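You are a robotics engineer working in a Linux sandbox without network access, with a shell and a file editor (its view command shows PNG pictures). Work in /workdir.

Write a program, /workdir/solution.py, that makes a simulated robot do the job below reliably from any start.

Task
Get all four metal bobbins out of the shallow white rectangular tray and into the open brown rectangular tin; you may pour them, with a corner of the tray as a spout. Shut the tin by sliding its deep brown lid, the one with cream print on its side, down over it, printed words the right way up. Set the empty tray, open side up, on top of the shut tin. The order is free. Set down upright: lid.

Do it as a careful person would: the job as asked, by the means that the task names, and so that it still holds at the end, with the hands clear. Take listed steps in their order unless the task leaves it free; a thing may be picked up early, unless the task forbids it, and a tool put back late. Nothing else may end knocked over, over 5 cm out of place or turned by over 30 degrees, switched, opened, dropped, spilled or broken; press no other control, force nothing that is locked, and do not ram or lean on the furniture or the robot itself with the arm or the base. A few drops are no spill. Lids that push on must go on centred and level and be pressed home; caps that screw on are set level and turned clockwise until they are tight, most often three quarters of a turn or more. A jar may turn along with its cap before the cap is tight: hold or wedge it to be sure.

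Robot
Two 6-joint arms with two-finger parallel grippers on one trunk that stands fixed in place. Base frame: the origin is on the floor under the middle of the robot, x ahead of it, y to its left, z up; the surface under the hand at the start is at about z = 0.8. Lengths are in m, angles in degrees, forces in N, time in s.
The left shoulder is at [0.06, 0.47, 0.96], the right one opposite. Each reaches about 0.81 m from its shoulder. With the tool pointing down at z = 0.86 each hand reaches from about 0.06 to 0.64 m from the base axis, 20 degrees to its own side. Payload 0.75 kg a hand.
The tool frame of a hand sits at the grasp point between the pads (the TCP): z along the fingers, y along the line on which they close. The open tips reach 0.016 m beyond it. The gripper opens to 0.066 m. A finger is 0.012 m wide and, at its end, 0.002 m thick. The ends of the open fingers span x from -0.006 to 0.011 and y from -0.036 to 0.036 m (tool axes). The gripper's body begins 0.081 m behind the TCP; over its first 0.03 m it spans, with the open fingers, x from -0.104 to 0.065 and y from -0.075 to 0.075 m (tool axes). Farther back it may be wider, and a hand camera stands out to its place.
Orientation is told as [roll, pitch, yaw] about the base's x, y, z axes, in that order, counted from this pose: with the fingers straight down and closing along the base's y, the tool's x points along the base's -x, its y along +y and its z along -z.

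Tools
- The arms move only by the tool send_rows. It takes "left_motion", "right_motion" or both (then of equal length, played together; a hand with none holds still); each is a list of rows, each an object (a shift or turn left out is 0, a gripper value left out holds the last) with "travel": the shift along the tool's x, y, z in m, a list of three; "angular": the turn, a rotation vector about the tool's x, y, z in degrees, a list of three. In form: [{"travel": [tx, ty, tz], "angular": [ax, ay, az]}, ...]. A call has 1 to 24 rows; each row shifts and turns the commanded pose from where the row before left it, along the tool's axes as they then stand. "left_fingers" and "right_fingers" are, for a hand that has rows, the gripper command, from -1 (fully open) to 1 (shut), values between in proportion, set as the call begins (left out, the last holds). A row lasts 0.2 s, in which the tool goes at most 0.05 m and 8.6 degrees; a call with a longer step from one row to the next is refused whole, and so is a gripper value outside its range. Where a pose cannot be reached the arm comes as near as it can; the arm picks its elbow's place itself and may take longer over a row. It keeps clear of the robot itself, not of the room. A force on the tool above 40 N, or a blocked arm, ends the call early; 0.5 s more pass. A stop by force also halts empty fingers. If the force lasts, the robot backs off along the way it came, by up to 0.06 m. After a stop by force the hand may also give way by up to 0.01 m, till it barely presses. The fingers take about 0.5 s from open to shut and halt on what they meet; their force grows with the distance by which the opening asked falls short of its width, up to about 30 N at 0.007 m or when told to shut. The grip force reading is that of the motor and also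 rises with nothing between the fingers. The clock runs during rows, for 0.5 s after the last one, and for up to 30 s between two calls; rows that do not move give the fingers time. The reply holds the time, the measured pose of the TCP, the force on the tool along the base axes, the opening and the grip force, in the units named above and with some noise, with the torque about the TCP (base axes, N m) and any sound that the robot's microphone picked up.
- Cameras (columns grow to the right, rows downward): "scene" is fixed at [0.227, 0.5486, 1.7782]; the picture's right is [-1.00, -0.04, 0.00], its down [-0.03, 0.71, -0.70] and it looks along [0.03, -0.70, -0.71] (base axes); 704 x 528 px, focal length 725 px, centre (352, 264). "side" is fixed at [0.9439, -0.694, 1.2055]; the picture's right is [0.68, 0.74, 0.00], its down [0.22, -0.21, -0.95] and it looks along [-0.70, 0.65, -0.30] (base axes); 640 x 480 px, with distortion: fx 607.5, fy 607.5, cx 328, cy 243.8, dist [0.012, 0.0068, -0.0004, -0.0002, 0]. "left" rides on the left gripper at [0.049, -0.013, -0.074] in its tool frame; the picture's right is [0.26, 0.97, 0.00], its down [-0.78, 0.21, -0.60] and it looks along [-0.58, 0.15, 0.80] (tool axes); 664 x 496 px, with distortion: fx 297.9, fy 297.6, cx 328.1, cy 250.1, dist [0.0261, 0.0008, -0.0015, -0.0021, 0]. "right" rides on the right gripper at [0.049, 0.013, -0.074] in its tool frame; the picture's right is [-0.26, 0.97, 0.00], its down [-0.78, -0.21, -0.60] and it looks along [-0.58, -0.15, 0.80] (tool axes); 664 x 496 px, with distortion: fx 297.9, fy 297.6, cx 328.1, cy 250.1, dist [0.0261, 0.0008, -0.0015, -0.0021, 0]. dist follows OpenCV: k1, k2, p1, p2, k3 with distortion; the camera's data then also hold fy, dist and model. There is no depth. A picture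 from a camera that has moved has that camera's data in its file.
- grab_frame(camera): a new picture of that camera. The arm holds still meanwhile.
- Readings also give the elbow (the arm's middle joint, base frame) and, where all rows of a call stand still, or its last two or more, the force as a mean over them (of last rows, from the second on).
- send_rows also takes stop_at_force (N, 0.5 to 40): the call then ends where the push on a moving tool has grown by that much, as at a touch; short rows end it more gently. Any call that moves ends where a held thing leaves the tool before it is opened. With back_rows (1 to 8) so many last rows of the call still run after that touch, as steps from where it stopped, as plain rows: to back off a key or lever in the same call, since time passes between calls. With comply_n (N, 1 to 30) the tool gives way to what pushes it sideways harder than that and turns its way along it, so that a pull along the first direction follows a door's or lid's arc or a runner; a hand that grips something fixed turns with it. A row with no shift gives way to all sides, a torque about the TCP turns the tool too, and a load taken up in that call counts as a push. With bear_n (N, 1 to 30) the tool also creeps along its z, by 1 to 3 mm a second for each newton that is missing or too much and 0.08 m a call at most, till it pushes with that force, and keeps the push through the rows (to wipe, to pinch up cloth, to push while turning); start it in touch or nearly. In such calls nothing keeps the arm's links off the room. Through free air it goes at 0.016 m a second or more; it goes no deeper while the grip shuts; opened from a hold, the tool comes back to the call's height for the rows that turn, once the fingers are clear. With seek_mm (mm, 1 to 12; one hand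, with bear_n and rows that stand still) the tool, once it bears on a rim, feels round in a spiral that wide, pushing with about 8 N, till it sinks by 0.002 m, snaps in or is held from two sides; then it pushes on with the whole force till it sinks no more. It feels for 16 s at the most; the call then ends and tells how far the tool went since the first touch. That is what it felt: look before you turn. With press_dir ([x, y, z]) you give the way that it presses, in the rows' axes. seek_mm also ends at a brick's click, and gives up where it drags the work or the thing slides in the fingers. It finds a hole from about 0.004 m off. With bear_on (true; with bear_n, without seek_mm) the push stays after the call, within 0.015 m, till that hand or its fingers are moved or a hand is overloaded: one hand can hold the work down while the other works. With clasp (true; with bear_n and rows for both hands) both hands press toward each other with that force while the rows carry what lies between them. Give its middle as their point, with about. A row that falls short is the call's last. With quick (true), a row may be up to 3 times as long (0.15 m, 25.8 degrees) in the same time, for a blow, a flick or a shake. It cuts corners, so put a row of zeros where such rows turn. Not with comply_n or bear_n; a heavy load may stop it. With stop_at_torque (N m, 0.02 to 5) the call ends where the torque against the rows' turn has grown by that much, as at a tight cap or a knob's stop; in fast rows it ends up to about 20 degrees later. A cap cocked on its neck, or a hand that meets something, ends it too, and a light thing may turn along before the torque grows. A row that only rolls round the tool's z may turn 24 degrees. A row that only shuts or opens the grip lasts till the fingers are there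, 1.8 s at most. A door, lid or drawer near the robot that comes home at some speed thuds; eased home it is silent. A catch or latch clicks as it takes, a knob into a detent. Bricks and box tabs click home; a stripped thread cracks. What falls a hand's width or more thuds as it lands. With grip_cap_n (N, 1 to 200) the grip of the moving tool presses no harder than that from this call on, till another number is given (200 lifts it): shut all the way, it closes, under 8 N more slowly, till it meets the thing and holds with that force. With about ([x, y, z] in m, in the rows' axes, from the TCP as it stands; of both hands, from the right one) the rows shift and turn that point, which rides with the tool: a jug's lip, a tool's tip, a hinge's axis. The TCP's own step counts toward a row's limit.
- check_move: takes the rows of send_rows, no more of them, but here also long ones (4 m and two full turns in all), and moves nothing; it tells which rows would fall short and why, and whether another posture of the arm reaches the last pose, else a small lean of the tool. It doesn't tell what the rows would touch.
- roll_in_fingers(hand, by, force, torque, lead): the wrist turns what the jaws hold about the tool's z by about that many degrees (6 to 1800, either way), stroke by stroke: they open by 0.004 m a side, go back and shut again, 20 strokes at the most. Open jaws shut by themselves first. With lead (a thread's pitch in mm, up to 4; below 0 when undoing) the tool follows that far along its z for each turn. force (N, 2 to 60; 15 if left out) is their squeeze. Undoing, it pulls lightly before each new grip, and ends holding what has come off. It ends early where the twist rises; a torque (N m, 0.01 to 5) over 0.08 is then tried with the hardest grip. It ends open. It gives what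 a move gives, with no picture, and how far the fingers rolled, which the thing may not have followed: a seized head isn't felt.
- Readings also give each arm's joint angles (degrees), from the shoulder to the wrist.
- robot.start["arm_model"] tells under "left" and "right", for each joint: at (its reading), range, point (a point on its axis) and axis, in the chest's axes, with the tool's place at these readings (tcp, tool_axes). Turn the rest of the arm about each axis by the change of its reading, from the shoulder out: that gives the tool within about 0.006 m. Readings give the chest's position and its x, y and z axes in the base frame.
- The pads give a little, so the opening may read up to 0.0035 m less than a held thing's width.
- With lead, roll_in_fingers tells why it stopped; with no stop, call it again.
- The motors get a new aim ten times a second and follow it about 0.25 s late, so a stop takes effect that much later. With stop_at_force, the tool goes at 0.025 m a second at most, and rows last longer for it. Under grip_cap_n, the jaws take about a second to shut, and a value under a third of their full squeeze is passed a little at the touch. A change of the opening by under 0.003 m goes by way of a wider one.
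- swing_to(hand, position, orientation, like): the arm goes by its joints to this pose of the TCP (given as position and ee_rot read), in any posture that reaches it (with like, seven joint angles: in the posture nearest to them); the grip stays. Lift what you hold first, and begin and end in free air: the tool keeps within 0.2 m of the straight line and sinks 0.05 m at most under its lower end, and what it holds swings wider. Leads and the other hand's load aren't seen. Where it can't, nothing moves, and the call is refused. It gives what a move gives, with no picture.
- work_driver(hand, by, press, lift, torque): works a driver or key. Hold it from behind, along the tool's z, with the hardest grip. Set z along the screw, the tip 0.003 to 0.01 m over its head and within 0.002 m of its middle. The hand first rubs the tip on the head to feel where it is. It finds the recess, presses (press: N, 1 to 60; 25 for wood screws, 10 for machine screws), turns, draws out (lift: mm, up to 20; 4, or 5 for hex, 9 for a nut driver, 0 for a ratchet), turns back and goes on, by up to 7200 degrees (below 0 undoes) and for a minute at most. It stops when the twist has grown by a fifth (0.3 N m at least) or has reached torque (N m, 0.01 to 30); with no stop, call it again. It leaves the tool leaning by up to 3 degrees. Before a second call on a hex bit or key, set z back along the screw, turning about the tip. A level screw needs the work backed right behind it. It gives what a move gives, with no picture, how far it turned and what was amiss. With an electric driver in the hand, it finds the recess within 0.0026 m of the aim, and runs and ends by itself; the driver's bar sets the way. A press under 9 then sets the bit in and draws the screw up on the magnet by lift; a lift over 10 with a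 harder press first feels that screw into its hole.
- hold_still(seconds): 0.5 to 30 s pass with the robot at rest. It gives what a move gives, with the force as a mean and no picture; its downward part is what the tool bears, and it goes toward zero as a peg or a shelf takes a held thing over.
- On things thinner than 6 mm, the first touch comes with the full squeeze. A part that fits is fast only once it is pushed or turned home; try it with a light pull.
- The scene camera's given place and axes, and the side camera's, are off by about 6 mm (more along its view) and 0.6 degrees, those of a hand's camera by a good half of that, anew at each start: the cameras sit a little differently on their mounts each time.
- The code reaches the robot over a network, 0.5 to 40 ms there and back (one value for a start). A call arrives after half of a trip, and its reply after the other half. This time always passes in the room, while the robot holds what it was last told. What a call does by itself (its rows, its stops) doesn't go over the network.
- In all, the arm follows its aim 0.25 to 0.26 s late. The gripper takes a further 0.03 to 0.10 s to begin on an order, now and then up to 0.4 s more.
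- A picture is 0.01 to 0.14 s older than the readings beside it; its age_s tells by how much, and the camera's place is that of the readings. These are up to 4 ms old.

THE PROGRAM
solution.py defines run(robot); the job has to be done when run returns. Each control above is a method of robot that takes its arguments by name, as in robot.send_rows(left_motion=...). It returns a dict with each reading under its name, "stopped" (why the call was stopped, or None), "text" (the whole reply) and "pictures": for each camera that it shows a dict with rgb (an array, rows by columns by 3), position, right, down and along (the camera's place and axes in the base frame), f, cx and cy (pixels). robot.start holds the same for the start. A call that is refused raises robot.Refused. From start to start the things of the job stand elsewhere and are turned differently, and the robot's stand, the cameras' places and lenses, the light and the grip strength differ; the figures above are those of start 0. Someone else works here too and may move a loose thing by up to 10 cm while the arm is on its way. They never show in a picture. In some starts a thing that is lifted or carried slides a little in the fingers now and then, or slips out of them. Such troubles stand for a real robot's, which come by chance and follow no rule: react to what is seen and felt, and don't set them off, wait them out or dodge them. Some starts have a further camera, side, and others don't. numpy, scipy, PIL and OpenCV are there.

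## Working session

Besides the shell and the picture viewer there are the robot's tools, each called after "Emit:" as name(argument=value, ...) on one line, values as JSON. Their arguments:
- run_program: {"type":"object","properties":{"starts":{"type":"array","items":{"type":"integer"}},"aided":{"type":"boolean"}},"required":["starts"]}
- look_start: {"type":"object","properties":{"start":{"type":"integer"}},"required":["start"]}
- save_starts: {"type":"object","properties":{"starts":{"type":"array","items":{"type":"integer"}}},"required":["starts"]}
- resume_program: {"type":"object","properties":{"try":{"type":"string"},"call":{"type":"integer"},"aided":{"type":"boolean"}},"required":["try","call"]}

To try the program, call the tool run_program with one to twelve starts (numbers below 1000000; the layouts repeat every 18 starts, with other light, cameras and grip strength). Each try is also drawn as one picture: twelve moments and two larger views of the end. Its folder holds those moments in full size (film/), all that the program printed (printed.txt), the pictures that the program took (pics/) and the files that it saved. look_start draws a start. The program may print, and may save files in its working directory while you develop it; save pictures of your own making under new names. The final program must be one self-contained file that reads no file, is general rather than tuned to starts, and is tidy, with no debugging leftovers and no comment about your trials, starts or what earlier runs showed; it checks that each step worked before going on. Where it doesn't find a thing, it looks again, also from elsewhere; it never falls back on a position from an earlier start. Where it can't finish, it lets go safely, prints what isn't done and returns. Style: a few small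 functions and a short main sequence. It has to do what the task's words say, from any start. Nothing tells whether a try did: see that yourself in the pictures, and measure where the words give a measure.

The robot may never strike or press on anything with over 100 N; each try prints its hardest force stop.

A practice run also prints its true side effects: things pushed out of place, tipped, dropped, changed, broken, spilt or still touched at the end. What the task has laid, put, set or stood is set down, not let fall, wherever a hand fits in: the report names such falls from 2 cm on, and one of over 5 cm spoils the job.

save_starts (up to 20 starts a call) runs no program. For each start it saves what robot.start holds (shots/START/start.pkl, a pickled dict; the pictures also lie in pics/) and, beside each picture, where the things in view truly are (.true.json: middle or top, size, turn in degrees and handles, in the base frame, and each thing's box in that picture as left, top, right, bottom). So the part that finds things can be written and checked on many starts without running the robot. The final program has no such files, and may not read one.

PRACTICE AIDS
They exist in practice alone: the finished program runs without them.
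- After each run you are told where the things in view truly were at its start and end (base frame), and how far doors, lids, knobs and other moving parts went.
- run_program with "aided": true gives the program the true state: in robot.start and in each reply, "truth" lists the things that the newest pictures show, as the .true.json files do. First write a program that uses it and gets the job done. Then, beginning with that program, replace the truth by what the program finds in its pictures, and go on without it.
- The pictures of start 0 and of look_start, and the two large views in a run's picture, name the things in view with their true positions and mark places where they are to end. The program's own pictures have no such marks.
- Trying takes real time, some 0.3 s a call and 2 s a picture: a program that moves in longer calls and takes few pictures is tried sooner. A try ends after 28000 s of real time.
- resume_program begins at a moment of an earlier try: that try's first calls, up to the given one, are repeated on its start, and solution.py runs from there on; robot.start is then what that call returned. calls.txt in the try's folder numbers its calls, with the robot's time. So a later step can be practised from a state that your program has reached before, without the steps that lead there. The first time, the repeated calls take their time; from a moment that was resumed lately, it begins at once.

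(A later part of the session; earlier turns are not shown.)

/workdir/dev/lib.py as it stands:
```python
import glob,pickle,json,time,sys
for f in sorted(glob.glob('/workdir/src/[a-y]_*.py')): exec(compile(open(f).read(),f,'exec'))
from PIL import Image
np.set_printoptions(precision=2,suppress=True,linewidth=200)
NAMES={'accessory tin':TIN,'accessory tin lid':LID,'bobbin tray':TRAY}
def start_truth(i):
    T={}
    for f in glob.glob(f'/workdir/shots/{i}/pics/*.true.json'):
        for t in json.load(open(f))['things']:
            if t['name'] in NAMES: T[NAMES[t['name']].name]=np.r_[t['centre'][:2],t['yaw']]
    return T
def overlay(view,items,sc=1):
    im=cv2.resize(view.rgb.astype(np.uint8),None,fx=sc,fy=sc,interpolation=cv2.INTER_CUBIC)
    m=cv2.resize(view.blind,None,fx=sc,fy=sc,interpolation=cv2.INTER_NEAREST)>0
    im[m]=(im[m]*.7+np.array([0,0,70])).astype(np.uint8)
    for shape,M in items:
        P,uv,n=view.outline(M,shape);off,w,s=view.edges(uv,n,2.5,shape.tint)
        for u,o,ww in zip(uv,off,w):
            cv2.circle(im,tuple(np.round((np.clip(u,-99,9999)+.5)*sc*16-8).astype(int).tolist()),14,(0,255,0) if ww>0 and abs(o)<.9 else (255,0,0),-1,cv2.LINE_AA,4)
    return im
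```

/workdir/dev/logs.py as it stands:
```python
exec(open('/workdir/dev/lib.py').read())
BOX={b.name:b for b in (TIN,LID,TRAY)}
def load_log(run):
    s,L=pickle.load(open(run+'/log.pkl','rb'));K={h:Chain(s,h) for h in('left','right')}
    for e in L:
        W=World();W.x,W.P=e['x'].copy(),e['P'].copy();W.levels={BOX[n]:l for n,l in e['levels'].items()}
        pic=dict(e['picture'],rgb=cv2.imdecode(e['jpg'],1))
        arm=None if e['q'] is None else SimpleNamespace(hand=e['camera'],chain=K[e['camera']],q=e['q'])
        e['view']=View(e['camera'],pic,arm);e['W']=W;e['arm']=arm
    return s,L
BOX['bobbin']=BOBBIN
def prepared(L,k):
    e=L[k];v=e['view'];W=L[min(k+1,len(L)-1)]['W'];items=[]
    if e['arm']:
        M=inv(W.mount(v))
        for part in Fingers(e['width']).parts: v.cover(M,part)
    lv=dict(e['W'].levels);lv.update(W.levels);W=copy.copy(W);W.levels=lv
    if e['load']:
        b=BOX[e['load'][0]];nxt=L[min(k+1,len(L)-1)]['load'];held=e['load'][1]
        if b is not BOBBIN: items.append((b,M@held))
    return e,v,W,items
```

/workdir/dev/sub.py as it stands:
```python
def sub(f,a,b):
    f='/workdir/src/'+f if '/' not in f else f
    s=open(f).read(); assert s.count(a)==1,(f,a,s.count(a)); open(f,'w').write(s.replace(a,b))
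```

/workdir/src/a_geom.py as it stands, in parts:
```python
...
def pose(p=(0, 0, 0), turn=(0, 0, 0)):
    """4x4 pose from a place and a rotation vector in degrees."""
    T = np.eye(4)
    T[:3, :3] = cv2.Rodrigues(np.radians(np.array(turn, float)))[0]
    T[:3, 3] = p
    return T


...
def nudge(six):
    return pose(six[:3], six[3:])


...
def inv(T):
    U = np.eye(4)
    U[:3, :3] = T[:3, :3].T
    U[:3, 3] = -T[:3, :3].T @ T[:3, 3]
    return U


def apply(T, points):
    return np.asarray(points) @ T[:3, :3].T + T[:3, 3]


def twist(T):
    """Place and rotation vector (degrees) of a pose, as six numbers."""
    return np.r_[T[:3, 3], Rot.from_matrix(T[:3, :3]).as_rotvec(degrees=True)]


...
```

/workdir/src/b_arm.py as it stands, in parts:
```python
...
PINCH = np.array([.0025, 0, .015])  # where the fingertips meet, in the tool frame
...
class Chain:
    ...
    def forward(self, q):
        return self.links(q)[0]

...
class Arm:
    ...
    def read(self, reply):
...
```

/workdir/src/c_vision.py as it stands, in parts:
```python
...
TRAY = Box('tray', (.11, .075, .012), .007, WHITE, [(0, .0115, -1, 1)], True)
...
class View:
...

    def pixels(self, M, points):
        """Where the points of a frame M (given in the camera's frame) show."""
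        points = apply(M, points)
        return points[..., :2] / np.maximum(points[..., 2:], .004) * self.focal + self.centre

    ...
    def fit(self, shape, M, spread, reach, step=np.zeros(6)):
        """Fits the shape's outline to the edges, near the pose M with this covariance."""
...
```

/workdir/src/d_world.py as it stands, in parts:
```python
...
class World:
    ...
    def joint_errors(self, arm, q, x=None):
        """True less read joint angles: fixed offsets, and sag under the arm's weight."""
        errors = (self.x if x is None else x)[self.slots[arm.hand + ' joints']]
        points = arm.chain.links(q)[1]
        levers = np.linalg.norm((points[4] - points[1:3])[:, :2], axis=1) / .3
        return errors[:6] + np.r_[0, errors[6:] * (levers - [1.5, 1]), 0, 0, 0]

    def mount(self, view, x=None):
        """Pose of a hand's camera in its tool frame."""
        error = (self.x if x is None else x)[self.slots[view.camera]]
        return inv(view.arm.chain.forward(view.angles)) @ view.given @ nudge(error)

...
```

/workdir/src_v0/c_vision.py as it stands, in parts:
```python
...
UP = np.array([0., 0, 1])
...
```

```bash
cd /workdir; python3 - <<'E'
exec(open('/workdir/dev/sub.py').read())
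sub('c_vision.py','''    def pixels(self, M, points):''','''    def coarse(self, factor):
        """The same view with larger pixels, for what is very near."""
        view = copy.copy(self)
        view.rgb, blind = (cv2.resize(np.float32(image), None, fx=1 / factor, fy=1 / factor, interpolation=cv2.INTER_AREA)
                           for image in (self.rgb, self.blind))
        view.blind = np.uint8(blind > .5)
        view.focal, view.centre = self.focal / factor, (self.centre + .5) / factor - .5
        return view

    def pixels(self, M, points):''')
E
cat > dev/t14.py <<'E'
exec(open('/workdir/dev/logs.py').read())
ims=[]
for run in sys.argv[1:]:
    s,L=load_log(run)
    for k,e in enumerate(L):
        if e['load'] and e['things'] and e['load'][0]!='bobbin' and e['width']>.001:
            e,v,W,items=prepared(L,k);arm=e['arm'];T=arm.chain.forward(e['q']+W.joint_errors(arm,e['q']));b=BOX[e['load'][0]];held=e['load'][1]
            t=[t for t in e['things'] if NAMES.get(t['name']) is b][0]
            M=inv(W.mount(v));pinch=inv(held)@pose(PINCH-.005*UP)
            slips=np.diag([.005,.0005,.006,3 if b is TRAY else .3,6,.5])/100
            ways=np.array([twist(pinch@nudge(slip)@inv(pinch)) for slip in slips])*100
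            o=f"{run[-10:]} {e['n']} {b.name} {((apply(T@held,b.size*UP/2)-t['centre'])*1000).round(1)} tilt {t['tilt']}"
            for factor,reach in((2,24),(4,14),(4,20)):
                c=v.coarse(factor);f=c.fit(b,M@held,ways.T@ways,reach);h2=held@nudge(f.step)
                o+=f" | {f.share:.2f} {len(f.points)} {((apply(T@h2,b.size*UP/2)-t['centre'])*1000).round(1)} t {np.degrees(np.arccos((T@h2)[2,2])):.0f}"
                if (factor,reach)==(4,14): ims.append(overlay(c,[(b,M@h2)],2))
            print(o)
while len(ims)%5: ims.append(ims[0]*0)
Image.fromarray(np.vstack([np.hstack(ims[i:i+5]) for i in range(0,len(ims),5)])).save('pics/a.png')
E
python3 dev/t14.py runs/007_start0 runs/008_start3 runs/009_start3 runs/009_start8
```

```text
007_start0 178 lid [0.6 4.6 4.5] tilt 1 | 0.79 45 [ 0.1  4.6 -0.5] t 1 | 0.84 47 [ 0.3  4.3 -0.8] t 1 | 0.80 45 [ 0.3  4.3 -0.8] t 1
007_start0 180 lid [0.7 5.5 0.1] tilt 1 | 0.91 52 [ 0.6  4.8 -0.1] t 1 | 0.88 50 [0.3 4.8 0.2] t 2 | 0.88 50 [0.3 4.8 0.2] t 2
007_start0 229 tray [ 1.6  7.2 -2. ] tilt 0 | 0.87 41 [ 0.6  4.8 -1.2] t 1 | 0.82 39 [ 0.8  4.8 -1.2] t 1 | 0.82 39 [ 0.8  4.8 -1.2] t 1
008_start3 183 lid [ 2.2 -5.5  1.3] tilt 1 | 0.52 35 [ 5.  -1.2 -1.2] t 1 | 0.46 25 [ 2.4 -5.2 -0.6] t 1 | 0.43 23 [ 2.8 -4.5 -0.6] t 1
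009_start3 172 lid [ 5.9 -0.4  3.8] tilt 1 | 0.58 33 [ 6.4  0.8 -2.1] t 1 | 0.58 33 [ 6.2  0.2 -2.2] t 1 | 0.62 35 [ 6.2  0.2 -2.2] t 1
009_start3 191 lid [ 4.9 -0.4  8.9] tilt 2 | 0.62 41 [ 5.5  1.4 -0.4] t 3 | 0.71 40 [ 5.3  0.8 -1.6] t 1 | 0.75 42 [ 5.3  0.7 -1.7] t 1
009_start3 214 lid [ 5.1 -0.2  8.3] tilt 1 | 0.66 38 [ 5.1  0.  -0.5] t 2 | 0.80 45 [ 5.4  1.1 -1.8] t 1 | 0.79 44 [ 5.7  1.2 -1.9] t 1
009_start3 239 lid [4.8 0.5 9. ] tilt 1 | 0.81 46 [ 4.2  0.2 -1.1] t 1 | 0.67 37 [4.9 1.3 0.1] t 2 | 0.63 36 [ 4.9  1.4 -0.1] t 2
009_start3 262 lid [4.3 0.8 8.8] tilt 2 | 0.67 39 [ 3.8  0.7 -1.3] t 1 | 0.60 34 [3.9 0.5 0.1] t 1 | 0.62 35 [ 3.9  0.4 -0.1] t 1
009_start3 286 lid [5.7 3.2 7.9] tilt 2 | 0.74 43 [ 4.2  1.5 -1.6] t 1 | 0.68 38 [ 5.2  3.  -1.8] t 1 | 0.68 38 [ 5.1  2.9 -1.7] t 1
009_start3 306 lid [5.6 3.  9.4] tilt 7 | 0.45 30 [7.5 6.  6. ] t 2 | 0.60 34 [7.  5.7 2.3] t 6 | 0.39 26 [7.5 5.9 8.4] t 4
009_start3 314 lid [5.8 2.8 9.2] tilt 8 | 0.49 28 [5.5 1.8 6.2] t 1 | 0.51 32 [6.1 3.  6.9] t 2 | 0.48 30 [6. 3. 7.] t 2
009_start3 322 lid [6.4 2.7 9.1] tilt 8 | 0.43 25 [6.7 2.6 5.6] t 1 | 0.48 30 [6.3 2.3 6.3] t 2 | 0.48 30 [6.3 2.3 6.3] t 2
009_start3 338 lid [6.  3.1 7.8] tilt 7 | 0.36 24 [6.2 2.8 6.8] t 4 | 0.38 24 [7.1 4.6 7.5] t 4 | 0.38 24 [7.1 4.6 7.4] t 4
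009_start8 155 lid [-2.   0.7  0.8] tilt 1 | 0.77 44 [-1.7  0.8  0.2] t 1 | 0.73 41 [-1.6  1.6  0.1] t 2 | 0.73 41 [-1.6  1.5  0.1] t 2
009_start8 184 lid [-2.1  1.   7.2] tilt 2 | 0.86 48 [-2.1 -0.8  0.7] t 1 | 0.82 47 [-2.   0.3  0.9] t 2 | 0.86 49 [-1.9  0.3  0.8] t 2
009_start8 217 lid [-2.5  1.   6.4] tilt 2 | 0.88 52 [-2.2  0.1  0.6] t 2 | 0.82 47 [-1.5  2.3  0.8] t 2 | 0.82 47 [-1.5  2.3  0.8] t 2
009_start8 245 lid [-2.3  0.4  6. ] tilt 2 | 0.83 50 [-2.1 -0.4 -0. ] t 2 | 0.78 45 [-2.4 -0.4  0.2] t 2 | 0.76 44 [-2.2 -0.1  0.1] t 2
009_start8 268 lid [-3.4 -2.3 10.5] tilt 10 | 0.80 47 [-2.4  1.3  1. ] t 9 | 0.78 45 [-2.4  1.4  1.1] t 9 | 0.78 45 [-2.4  1.4  1.1] t 9
009_start8 291 lid [-4.2 -2.3 11.2] tilt 1 | 0.78 45 [-3.1 -1.4  0.8] t 0 | 0.82 47 [-3.7 -1.9  1.2] t 0 | 0.82 47 [-3.7 -1.9  1.2] t 0
```

View /workdir/pics/a.png

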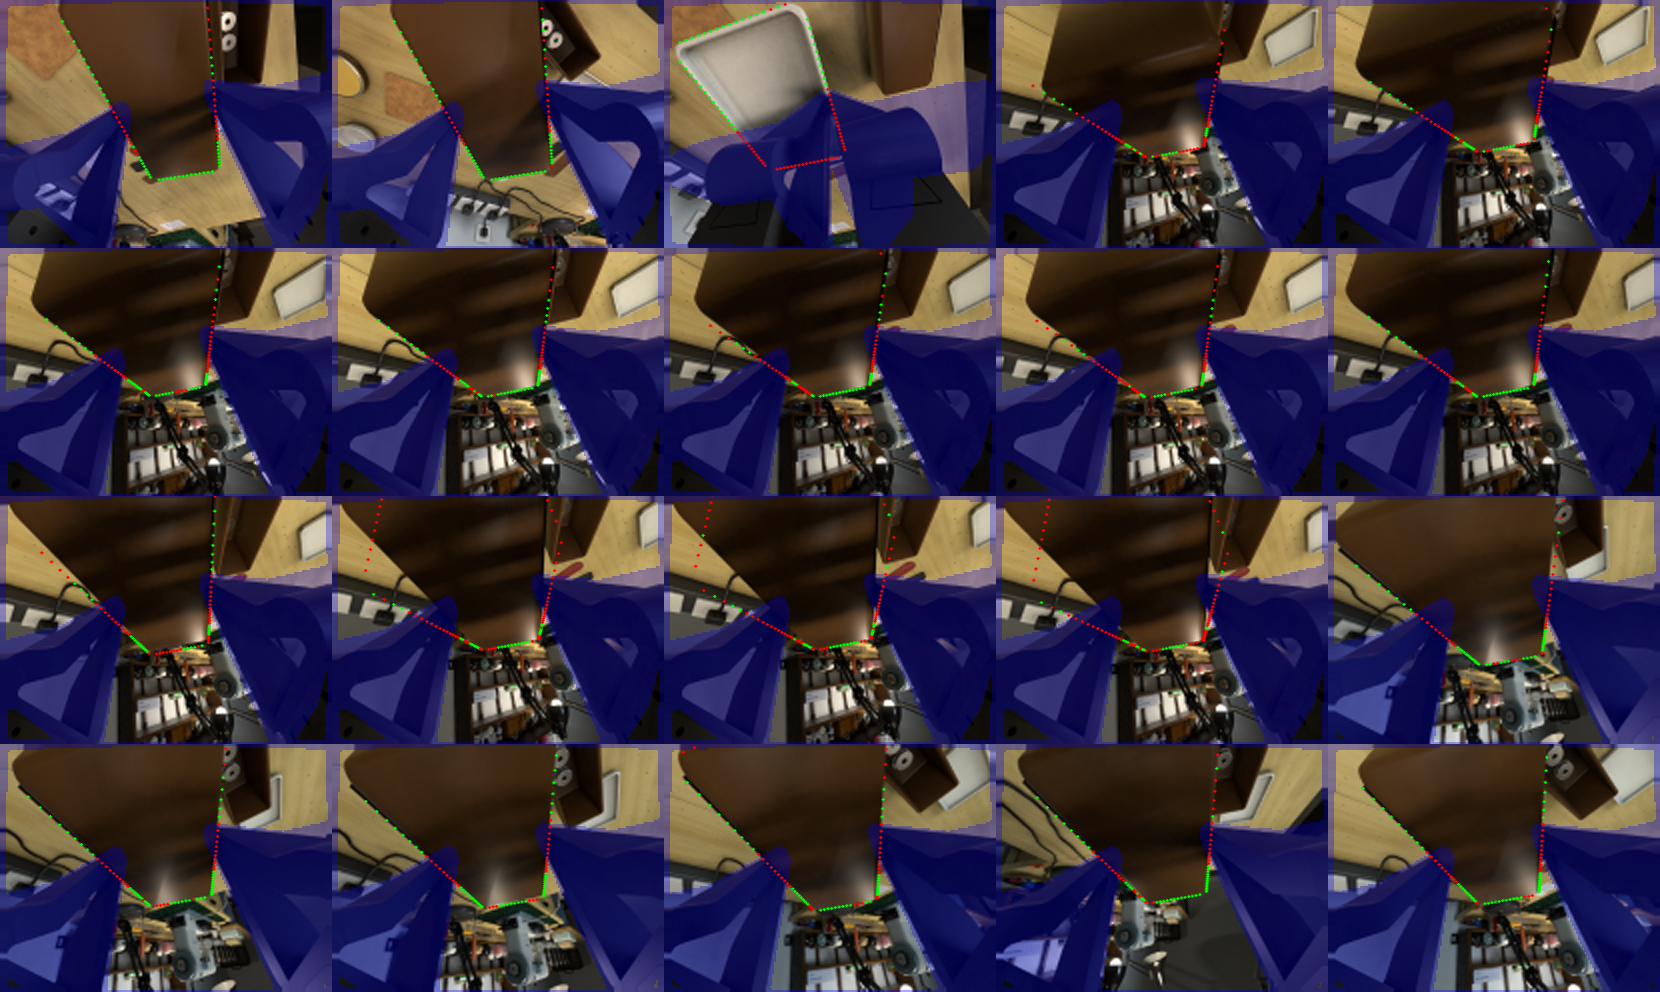

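```bash
cd /workdir; python3 - <<'E'
exec(open('/workdir/dev/sub.py').read())
s=open('dev/t14.py').read()
s=s.replace("for factor,reach in((2,24),(4,14),(4,20)):","for factor,reach in((2,14),(3,10),(3,14),(4,10)):")
s=s.replace("f=c.fit(b,M@held,ways.T@ways,reach)","f=max((c.fit(b,M@held,ways.T@ways,reach,a*ways[2]+d*ways[4]) for a in(0,1,2) for d in(0,-1.2,1.2)),key=merit)").replace("(4,14)","(3,14)").replace("h2)],2)","h2)],1.5)")
open('dev/t14.py','w').write(s)
E
python3 dev/t14.py runs/007_start0 runs/008_start3 runs/009_start3 runs/009_start8; awk '/spot 217/,/spot 291/' runs/009_start8/printed.txt | sed 's/w 0.05[0-9]* //' | cut -c1-170
```

```text
007_start0 178 lid [0.6 4.6 4.5] tilt 1 | 0.75 43 [ 0.1  4.6 -0.5] t 1 | 0.79 45 [ 0.4  4.8 -0.9] t 1 | 0.79 45 [ 0.4  4.9 -1. ] t 1 | 0.86 48 [ 0.3  4.4 -0.8] t 1
007_start0 180 lid [0.7 5.5 0.1] tilt 1 | 0.91 52 [ 0.6  4.8 -0.1] t 1 | 0.86 49 [0.2 4.7 0.2] t 1 | 0.86 49 [0.2 4.7 0.2] t 1 | 0.88 50 [0.3 4.8 0.2] t 2
007_start0 229 tray [ 1.6  7.2 -2. ] tilt 0 | 0.87 41 [ 0.6  4.8 -1.3] t 1 | 0.87 41 [ 0.7  4.8 -1.2] t 1 | 0.87 41 [ 0.7  4.8 -1.2] t 1 | 0.85 40 [ 0.8  4.8 -1.2] t 1
008_start3 183 lid [ 2.2 -5.5  1.3] tilt 1 | 0.66 46 [ 5.3 -0.7 -1.2] t 1 | 0.61 41 [ 5.3 -0.7 -1.1] t 1 | 0.61 41 [ 5.3 -0.7 -1.2] t 1 | 0.52 28 [ 2.3 -5.4 -0.7] t 1
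009_start3 172 lid [ 5.9 -0.4  3.8] tilt 1 | 0.60 34 [ 6.4  0.7 -2.1] t 1 | 0.67 37 [ 5.3 -1.  -1.7] t 1 | 0.61 35 [ 6.2  0.1 -1.9] t 1 | 0.64 35 [ 6.  -0.  -2.1] t 1
009_start3 191 lid [ 4.9 -0.4  8.9] tilt 2 | 0.83 48 [ 4.7  0.1 -1.5] t 1 | 0.79 46 [ 5.2  0.8 -1.6] t 1 | 0.79 46 [ 5.2  0.8 -1.6] t 1 | 0.75 42 [ 5.3  0.9 -1.6] t 1
009_start3 214 lid [ 5.1 -0.2  8.3] tilt 1 | 0.88 51 [ 4.9  0.6 -1.6] t 1 | 0.70 40 [ 5.2  0.5 -2. ] t 1 | 0.72 41 [ 5.2  0.5 -2. ] t 1 | 0.82 46 [ 5.5  1.3 -1.8] t 1
009_start3 239 lid [4.8 0.5 9. ] tilt 1 | 0.78 45 [ 4.2  0.2 -1.1] t 1 | 0.70 39 [ 4.8  1.3 -0.2] t 2 | 0.68 38 [ 4.8  1.3 -0.2] t 2 | 0.67 37 [5.  1.3 0.1] t 2
009_start3 262 lid [4.3 0.8 8.8] tilt 2 | 0.77 44 [ 4.1  1.5 -0.6] t 2 | 0.70 39 [ 3.6  0.1 -1. ] t 1 | 0.68 38 [ 3.5  0.  -1. ] t 1 | 0.65 39 [ 3.2 -1.3  7.1] t 8
009_start3 286 lid [5.7 3.2 7.9] tilt 2 | 0.74 43 [ 4.1  1.5 -1.5] t 1 | 0.73 41 [ 4.6  2.2 -1.6] t 1 | 0.73 41 [ 4.6  2.3 -1.7] t 1 | 0.68 38 [ 5.2  2.9 -1.7] t 1
009_start3 306 lid [5.6 3.  9.4] tilt 7 | 0.64 38 [7.3 6.1 1.7] t 4 | 0.64 37 [6.5 5.8 0.2] t 7 | 0.66 38 [6.6 6.  0.2] t 7 | 0.70 40 [6.9 6.5 0.5] t 8
009_start3 314 lid [5.8 2.8 9.2] tilt 8 | 0.83 48 [ 4.1  1.1 -1.1] t 8 | 0.77 44 [ 4.7  2.  -1.1] t 8 | 0.77 44 [ 4.6  1.9 -1.2] t 8 | 0.71 40 [ 5.7  3.4 -1.3] t 7
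009_start3 322 lid [6.4 2.7 9.1] tilt 8 | 0.72 41 [ 6.6  3.6 -0.9] t 8 | 0.74 42 [ 5.   1.2 -1.4] t 8 | 0.73 41 [ 5.   1.2 -1.4] t 8 | 0.77 44 [ 6.2  3.  -1.6] t 7
009_start3 338 lid [6.  3.1 7.8] tilt 7 | 0.69 40 [ 5.8  3.8 -0.8] t 7 | 0.67 39 [ 6.9  5.7 -0.6] t 7 | 0.66 38 [ 6.6  5.1 -0.7] t 7 | 0.73 41 [ 6.3  4.6 -0.9] t 7
009_start8 155 lid [-2.   0.7  0.8] tilt 1 | 0.79 45 [-1.4  2.   0. ] t 2 | 0.79 45 [-1.2  2.1 -0.1] t 2 | 0.79 45 [-1.3  2.2 -0. ] t 2 | 0.76 41 [-1.6  1.6  0.1] t 2
009_start8 184 lid [-2.1  1.   7.2] tilt 2 | 0.84 48 [-2.1 -0.7  0.7] t 1 | 0.85 47 [-1.9 -0.1  0.8] t 2 | 0.84 46 [-2.  -0.   0.9] t 2 | 0.86 48 [-1.9  0.3  0.8] t 2
009_start8 217 lid [-2.5  1.   6.4] tilt 2 | 0.90 53 [-2.7 -1.3  0.6] t 2 | 0.86 48 [-1.7  1.7  0.6] t 2 | 0.86 48 [-1.7  1.7  0.6] t 2 | 0.82 47 [-1.5  2.3  0.8] t 2
009_start8 245 lid [-2.3  0.4  6. ] tilt 2 | 0.85 51 [-2.1 -0.4 -0. ] t 2 | 0.80 47 [-2.1 -0.2  0. ] t 2 | 0.80 47 [-2.1 -0.2  0. ] t 2 | 0.78 45 [-2.5 -0.5  0.2] t 2
009_start8 268 lid [-3.4 -2.3 10.5] tilt 10 | 0.80 48 [-2.4  1.7  1. ] t 8 | 0.81 47 [-2.4  1.7  1. ] t 8 | 0.81 47 [-2.4  1.8  1. ] t 8 | 0.82 47 [-2.3  1.4  1.1] t 9
009_start8 291 lid [-4.2 -2.3 11.2] tilt 1 | 0.79 46 [-3.1 -1.5  0.8] t 0 | 0.79 45 [-3.4 -1.6  1.1] t 0 | 0.79 45 [-3.4 -1.6  1.1] t 0 | 0.82 47 [-3.7 -1.9  1.2] t 0
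   spot 217 right tin True share 0.97 at 0.414 0.045 89.5 moved 11.3 true err [-1.7 -0.9] -0.5
      g219 z 0.969 err [-0.4 -0.1  4.3] [ 0.3 -0.3 -0.1] F 1.5 rel [-20.  26. 108.] dyaw 0.0 tilt 24 0 base [0.416, 0.046, 0.837] est-true [-5.2  0.5  5.1]
      g220 z 0.955 err [-1.   0.1  3. ] [ 0.3 -0.1  0.1] F 0.0 rel [-19.  25.  93.] dyaw 0.0 tilt 24 0 base [0.416, 0.046, 0.837] est-true [-4.6  0.6  4.8]
      g221 z 0.944 err [-0.3 -0.2  1.6] [0.1 0.  0.1] F 4.1 rel [-17.  22.  80.] dyaw 0.0 tilt 23 0 base [0.416, 0.046, 0.837] est-true [-4.9  0.5  5.5]
      g222 z 0.939 err [-1.  -2.6 -3.2] [-0.3  0.3 -0.4] F -0.7 rel [-16.4  20.7  71. ] dyaw 0.0 tilt 23 0 base [0.416, 0.046, 0.837] est-true [-4.4  0.4  4.8]
      g223 z 0.938 err [-0.3 -0.6 -1.3] [-0.2 -0.  -0.1] F -2.2 rel [-9.3 18.8 71. ] dyaw 0.0 tilt 23 0 base [0.416, 0.046, 0.837] est-true [-4.8  0.2  5.6]
      g224 z 0.938 err [ 0.5 -0.3 -1.3] [-0.2  0.2 -0.2] F -2.6 rel [-5.3 17.9 71. ] dyaw 0.0 tilt 23 0 base [0.416, 0.046, 0.837] est-true [-4.9  1.   4.8]
      g225 z 0.935 err [-1.  -1.9 -0.2] [-0.1  0.3  0.1] F -4.1 rel [-3.3 19.9 69. ] dyaw 1.0 tilt 22 0 base [0.416, 0.046, 0.837] est-true [-4.3  0.9  5.4]
      g226 z 0.933 err [-0.1  0.2 -0.1] [-0.4 -0.3 -0.2] F -3.5 rel [-0.7 19.  67. ] dyaw 1.0 tilt 22 0 base [0.416, 0.049, 0.837] est-true [-4.8  0.9  5. ]
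      g227 z 0.931 err [-0.4 -0.8 -0.9] [0.  0.  0.1] F -2.8 rel [-0.3 19.  64. ] dyaw 1.0 tilt 22 0 base [0.417, 0.049, 0.837] est-true [-4.8  1.5  5.1]
      g228 z 0.933 err [-1.7 -0.1 -0.5] [-0.3 -0.2  0.3] F -3.8 rel [ 0.7 16.  65. ] dyaw 1.0 tilt 21 0 base [0.417, 0.049, 0.837] est-true [-4.5  0.8  5.8]
      g229 z 0.934 err [-0.4 -0.1  0.6] [-0. -0. -0.] F -4.7 rel [-0. 11. 66.] dyaw 0.0 tilt 18 0 base [0.42, 0.049, 0.837] est-true [-4.8  1.7  6.3]
      g230 z 0.933 err [1.  1.4 3.2] [ 0.3 -0.  -0. ] F -2.1 rel [ 1.  9. 67.] dyaw 0.0 tilt 14 1 base [0.423, 0.05, 0.838] est-true [-3.4  0.9  5.9]
      g231 z 0.932 err [1.3 1.1 5.6] [ 0.5 -0.6  0.1] F 0.1 rel [ 1.  5. 67.] dyaw 0.0 tilt 11 3 base [0.424, 0.05, 0.839] est-true [-4.   0.4  6. ]
      g232 z 0.931 err [-1.8  1.2 -3.9] [-0.2  0.7  0.1] F -2.9 rel [ 1.  4. 58.] dyaw 0.0 tilt 6 0 base [0.423, 0.05, 0.837] est-true [-2.3  0.9  5.8]
      g233 z 0.927 err [-0.3 -2.4 -3.1] [-0.7  0.3  0.1] F -5.8 rel [-0.  1. 55.] dyaw 0.0 tilt 3 0 base [0.424, 0.048, 0.837] est-true [-2.6  0.6  5.4]
      g234 z 0.919 err [ 0.2 -0.9  1.2] [-0.2 -0.1  0. ] F -1.9 rel [ 1.  0. 51.] dyaw 0.0 tilt 0 0 base [0.425, 0.048, 0.837] est-true [-2.6  0.8  6.2]
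      g235 z 0.909 err [-0.  -0.8 -1.8] [-0.1  0.3  0.1] F 4.1 rel [-0.  1. 38.] dyaw 0.0 tilt 0 0 base [0.425, 0.049, 0.837] est-true [-2.   0.3  6.2]
      g236 z 0.897 err [-0.2 -1.7 -6.9] [-0.3  0.4 -0.1] F 1.8 rel [-1.  1. 21.] dyaw 0.0 tilt 0 0 base [0.425, 0.049, 0.837] est-true [-2.1  0.5  6.1]
      g237 z 0.885 err [-0.9 -0.7  0.1] [-0.2  0.2  0. ] F 2.5 rel [ 1.  1. 16.] dyaw 0.0 tilt 0 0 base [0.424, 0.048, 0.837] est-true [-1.9  0.5  6.1]
      g238 z 0.875 err [0.6 1.9 4. ] [ 0.5 -0.2 -0.1] F 6.0 rel [0. 0. 9.] dyaw 0.0 tilt 2 0 base [0.424, 0.052, 0.838] est-true [-1.7 -0.3  6. ]
      g239 z 0.868 err [1.1 3.2 9.1] [ 1.1 -0.4 -0.1] F 13.5 rel [0. 0. 6.] dyaw 0.0 tilt 3 2 base [0.424, 0.053, 0.839] est-true [-1.3 -0.4  6.1]
the right hand met something
      g240 z 0.883 err [-1.3 -1.6 -5.8] [-0.7  0.4 -0.2] F -4.9 rel [0. 0. 6.] dyaw 0.0 tilt 3 2 base [0.423, 0.051, 0.839] est-true [-1.9 -0.6  6.3]
      g241 z 0.895 err [-1.9 -2.4 -7.5] [-0.8  0.2  0.4] F -1.9 rel [-1. -0. 17.] dyaw 0.0 tilt 3 1 base [0.421, 0.049, 0.839] est-true [-2.  -0.3  5.5]
      g242 z 0.912 err [-2.9 -2.6 -4.9] [-0.7  0.7 -0. ] F -9.5 rel [-1.  1. 37.] dyaw 0.0 tilt 3 1 base [0.419, 0.046, 0.838] est-true [-1.8 -0.3  6.2]
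   load 245 lid change [0. 0. 0. 0. 0. 0.] rel [-88.9 -62.6 120. ] dyaw -39.0 tilt 2 0 base [0.413, 0.042, 0.837] est-true [-2.3  0.4  6. ]
   spot 245 right tin False share 0.70 at 0.414 0.045 89.5 moved 0.0 true err [1.3 3.1] 0.5
   spot 248 left tin True share 0.99 at 0.411 0.043 88.9 moved 4.0 true err [-1.9  0.7] -0.1
      g251 z 0.969 err [0.3 1.9 1.1] [ 0.1 -0.4  0.4] F 4.9 rel [-13.4  24.8 101. ] dyaw 2.0 tilt 25 0 base [0.413, 0.042, 0.837] est-true [-5.8 -2.7  8.8]
      g252 z 0.955 err [-1.1 -2.  -0.6] [-0.2  0.2 -0.4] F 5.5 rel [-16.4  23.7  86. ] dyaw 1.0 tilt 25 0 base [0.413, 0.042, 0.837] est-true [-6.  -2.3  8.3]
      g253 z 0.944 err [-0.3 -1.1 -1.9] [-0.1  0.3 -0.1] F 4.4 rel [-13.4  20.8  74. ] dyaw 1.0 tilt 25 0 base [0.413, 0.042, 0.837] est-true [-6.  -2.5  8. ]
      g254 z 0.939 err [-1.2 -1.   0.4] [-0.3 -0.4  0.1] F 2.5 rel [-11.3  19.8  70. ] dyaw 1.0 tilt 24 0 base [0.413, 0.042, 0.838] est-true [-6.2 -1.4  8.2]
      g255 z 0.938 err [1.4 0.6 0.8] [ 0.1 -0.3  0.2] F 2.9 rel [-10.3  19.8  70. ] dyaw 0.0 tilt 24 0 base [0.417, 0.047, 0.837] est-true [-6.5 -1.   8.6]
      g256 z 0.938 err [0.3 0.5 1.7] [ 0.2 -0.  -0.1] F 2.4 rel [-7.4 20.9 70. ] dyaw 0.0 tilt 23 0 base [0.417, 0.048, 0.837] est-true [-6.4 -0.8  8.7]
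      g257 z 0.935 err [0.7 1.  0.5] [-0.1 -0.4  0.2] F 1.5 rel [-3.4 20.9 67. ] dyaw 0.0 tilt 23 0 base [0.417, 0.048, 0.837] est-true [-6.1 -0.4  8. ]
      g258 z 0.933 err [ 0.3 -0.6  0.2] [-0.3 -0.4  0.6] F 1.3 rel [-1.4 21.  64. ] dyaw 0.0 tilt 23 0 base [0.417, 0.047, 0.837] est-true [-6.5  0.6  8.2]
      g259 z 0.931 err [-0.4  0.2  0.6] [ 0.3  0.3 -0.6] F 2.3 rel [ 0.7 20.  61. ] dyaw -1.0 tilt 22 0 base [0.417, 0.048, 0.838] est-true [-6.7  0.2  8.8]
      g260 z 0.933 err [-0.7  0.3  0.2] [-0.3 -0.3  0.1] F 1.7 rel [ 0.7 17.  62. ] dyaw 0.0 tilt 22 2 base [0.418, 0.048, 0.838] est-true [-6.6 -0.1  8.5]
      g261 z 0.934 err [1.1 0.3 2. ] [-0.1 -0.3  0.3] F 1.3 rel [-0.2 13.  62. ] dyaw 1.0 tilt 19 6 base [0.421, 0.048, 0.84] est-true [-5.6  0.6  8.6]
      g262 z 0.933 err [3.8 0.6 5.1] [ 0.3 -0.8  0.5] F 2.8 rel [-0.2  9.  63. ] dyaw 1.0 tilt 15 10 base [0.424, 0.048, 0.841] est-true [-5.2  0.6  8.7]
      g263 z 0.932 err [4.3 0.8 8.4] [ 0.6 -0.8  0.1] F 5.6 rel [ 0.9  6.  64. ] dyaw 0.0 tilt 11 12 base [0.425, 0.048, 0.842] est-true [-4.3 -0.4  8.7]
the right hand met something
      g264 z 0.946 err [-0.2  0.2 -5.5] [-0.3  0.7 -0.1] F 0.1 rel [ 0.9  6.  64. ] dyaw 0.0 tilt 11 12 base [0.425, 0.048, 0.842] est-true [-4.   0.   9.3]
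      g265 z 0.958 err [ -3.5  -0.5 -11.9] [-1.   0.8 -0. ] F -5.2 rel [-0.1  7.  74. ] dyaw 0.0 tilt 11 0 base [0.423, 0.048, 0.837] est-true [-4.3  0.7  9.9]
   load 268 lid change [0. 0. 0. 0. 0. 0.] rel [-48.5 -84.9 126. ] dyaw 0.0 tilt 10 0 base [0.423, 0.048, 0.837] est-true [-3.4 -2.3 10.5]
   spot 268 right tin False share 0.28 at 0.411 0.043 88.9 moved 0.0 true err [-11.9  -5.3] -0.1
   spot 271 left tin True share 0.99 at 0.420 0.049 88.9 moved 10.9 true err [-2.9  0.8] -0.1
      g274 z 0.969 err [-0.3  2.9  3.9] [ 0.2 -0.6  0.4] F 6.5 rel [ -9.5  25.8 104. ] dyaw 3.0 tilt 26 0 base [0.423, 0.048, 0.837] est-true [-6.6 -5.5  8.7]
      g275 z 0.955 err [ 0.4 -1.3  0.9] [ 0.2  0.5 -0.4] F 5.4 rel [-12.4  22.8  88. ] dyaw 2.0 tilt 25 0 base [0.423, 0.048, 0.837] est-true [-6.4 -5.6  7.9]
      g276 z 0.944 err [-0.4 -2.4  0.5] [-0.2 -0.  -0.2] F 4.6 rel [-10.4  21.8  76. ] dyaw 2.0 tilt 25 0 base [0.423, 0.048, 0.837] est-true [-6.4 -6.5  8.5]
      g277 z 0.939 err [-1.8 -0.8  0.8] [-0.2 -0.2  0.2] F 1.7 rel [-8.4 20.9 71. ] dyaw 1.0 tilt 24 0 base [0.423, 0.048, 0.837] est-true [-6.8 -4.1  8.7]
      g278 z 0.938 err [-0.8  0.8  1.5] [0.4 0.1 0.1] F 2.9 rel [-6.3 19.9 70. ] dyaw 0.0 tilt 23 0 base [0.424, 0.051, 0.837] est-true [-6.5 -2.8  9.4]
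      g279 z 0.938 err [-0.   0.1  0.5] [-0.1 -0.1 -0.2] F 2.0 rel [-4.7 19.8 68. ] dyaw 1.0 tilt 23 0 base [0.425, 0.053, 0.837] est-true [-6.8 -2.7  9.5]
      g280 z 0.935 err [ 0.   0.5 -2.4] [-0.3 -0.5  0.6] F 1.4 rel [-1.3 19.  62. ] dyaw 0.0 tilt 22 1 base [0.424, 0.052, 0.838] est-true [-6.9 -0.7  9.1]
      g281 z 0.933 err [ 1.3 -0.3 -0.5] [ 0.1  0.2 -0.6] F 1.8 rel [ 0.3 19.  62. ] dyaw 0.0 tilt 22 1 base [0.425, 0.053, 0.838] est-true [-6.2 -0.9  8.7]
      g282 z 0.931 err [ 0.7 -1.   2.1] [-0.3 -0.3  0. ] F 2.2 rel [ 1.7 18.  61. ] dyaw 0.0 tilt 23 1 base [0.425, 0.054, 0.839] est-true [-7.  -1.6  9. ]
      g283 z 0.933 err [-0.8 -0.1  1.2] [-0.1 -0.3  0.1] F 2.5 rel [ 0.7 17.  61. ] dyaw 0.0 tilt 22 2 base [0.427, 0.055, 0.839] est-true [-6.8 -1.4  9.4]
      g284 z 0.934 err [1.  0.4 2.5] [ 0.1 -0.1  0.2] F 2.6 rel [ 0.8 13.  62. ] dyaw 1.0 tilt 18 6 base [0.43, 0.056, 0.84] est-true [-5.6 -2.1  9.2]
      g285 z 0.933 err [2.9 0.7 5.6] [ 0.3 -0.8  0.2] F 4.8 rel [ 0.8 10.  63. ] dyaw 1.0 tilt 15 9 base [0.433, 0.056, 0.841] est-true [-5.1 -2.1  9.2]
      g286 z 0.932 err [4.3 1.4 7.5] [ 0.7 -0.9  0.3] F 7.1 rel [ 0.9  7.  63. ] dyaw 0.0 tilt 13 12 base [0.435, 0.056, 0.842] est-true [-4.4 -1.7  8.8]
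the right hand met something
      g287 z 0.945 err [ 0.3 -0.3 -5.7] [-0.5  0.9 -0.2] F 1.9 rel [ 0.9  6.  63. ] dyaw 0.0 tilt 12 12 base [0.435, 0.056, 0.842] est-true [-4.5 -1.7  9.3]
      g288 z 0.957 err [ -4.5   0.1 -10.3] [-1.2  0.8 -0.2] F -9.2 rel [ 0.9  7.  75. ] dyaw 0.0 tilt 12 0 base [0.432, 0.057, 0.837] est-true [-5.4 -1.9  9.7]
   load 291 lid change [0. 0. 0. 0. 0. 0.] rel [-94.1 -53.7 114. ] dyaw -39.0 tilt 1 0 base [0.432, 0.057, 0.837] est-true [-4.2 -2.3 11.2]
   spot 291 right tin True share 0.80 at 0.430 0.056 88.8 moved 12.5 true err [-1.5 -1.1] -0.2
```

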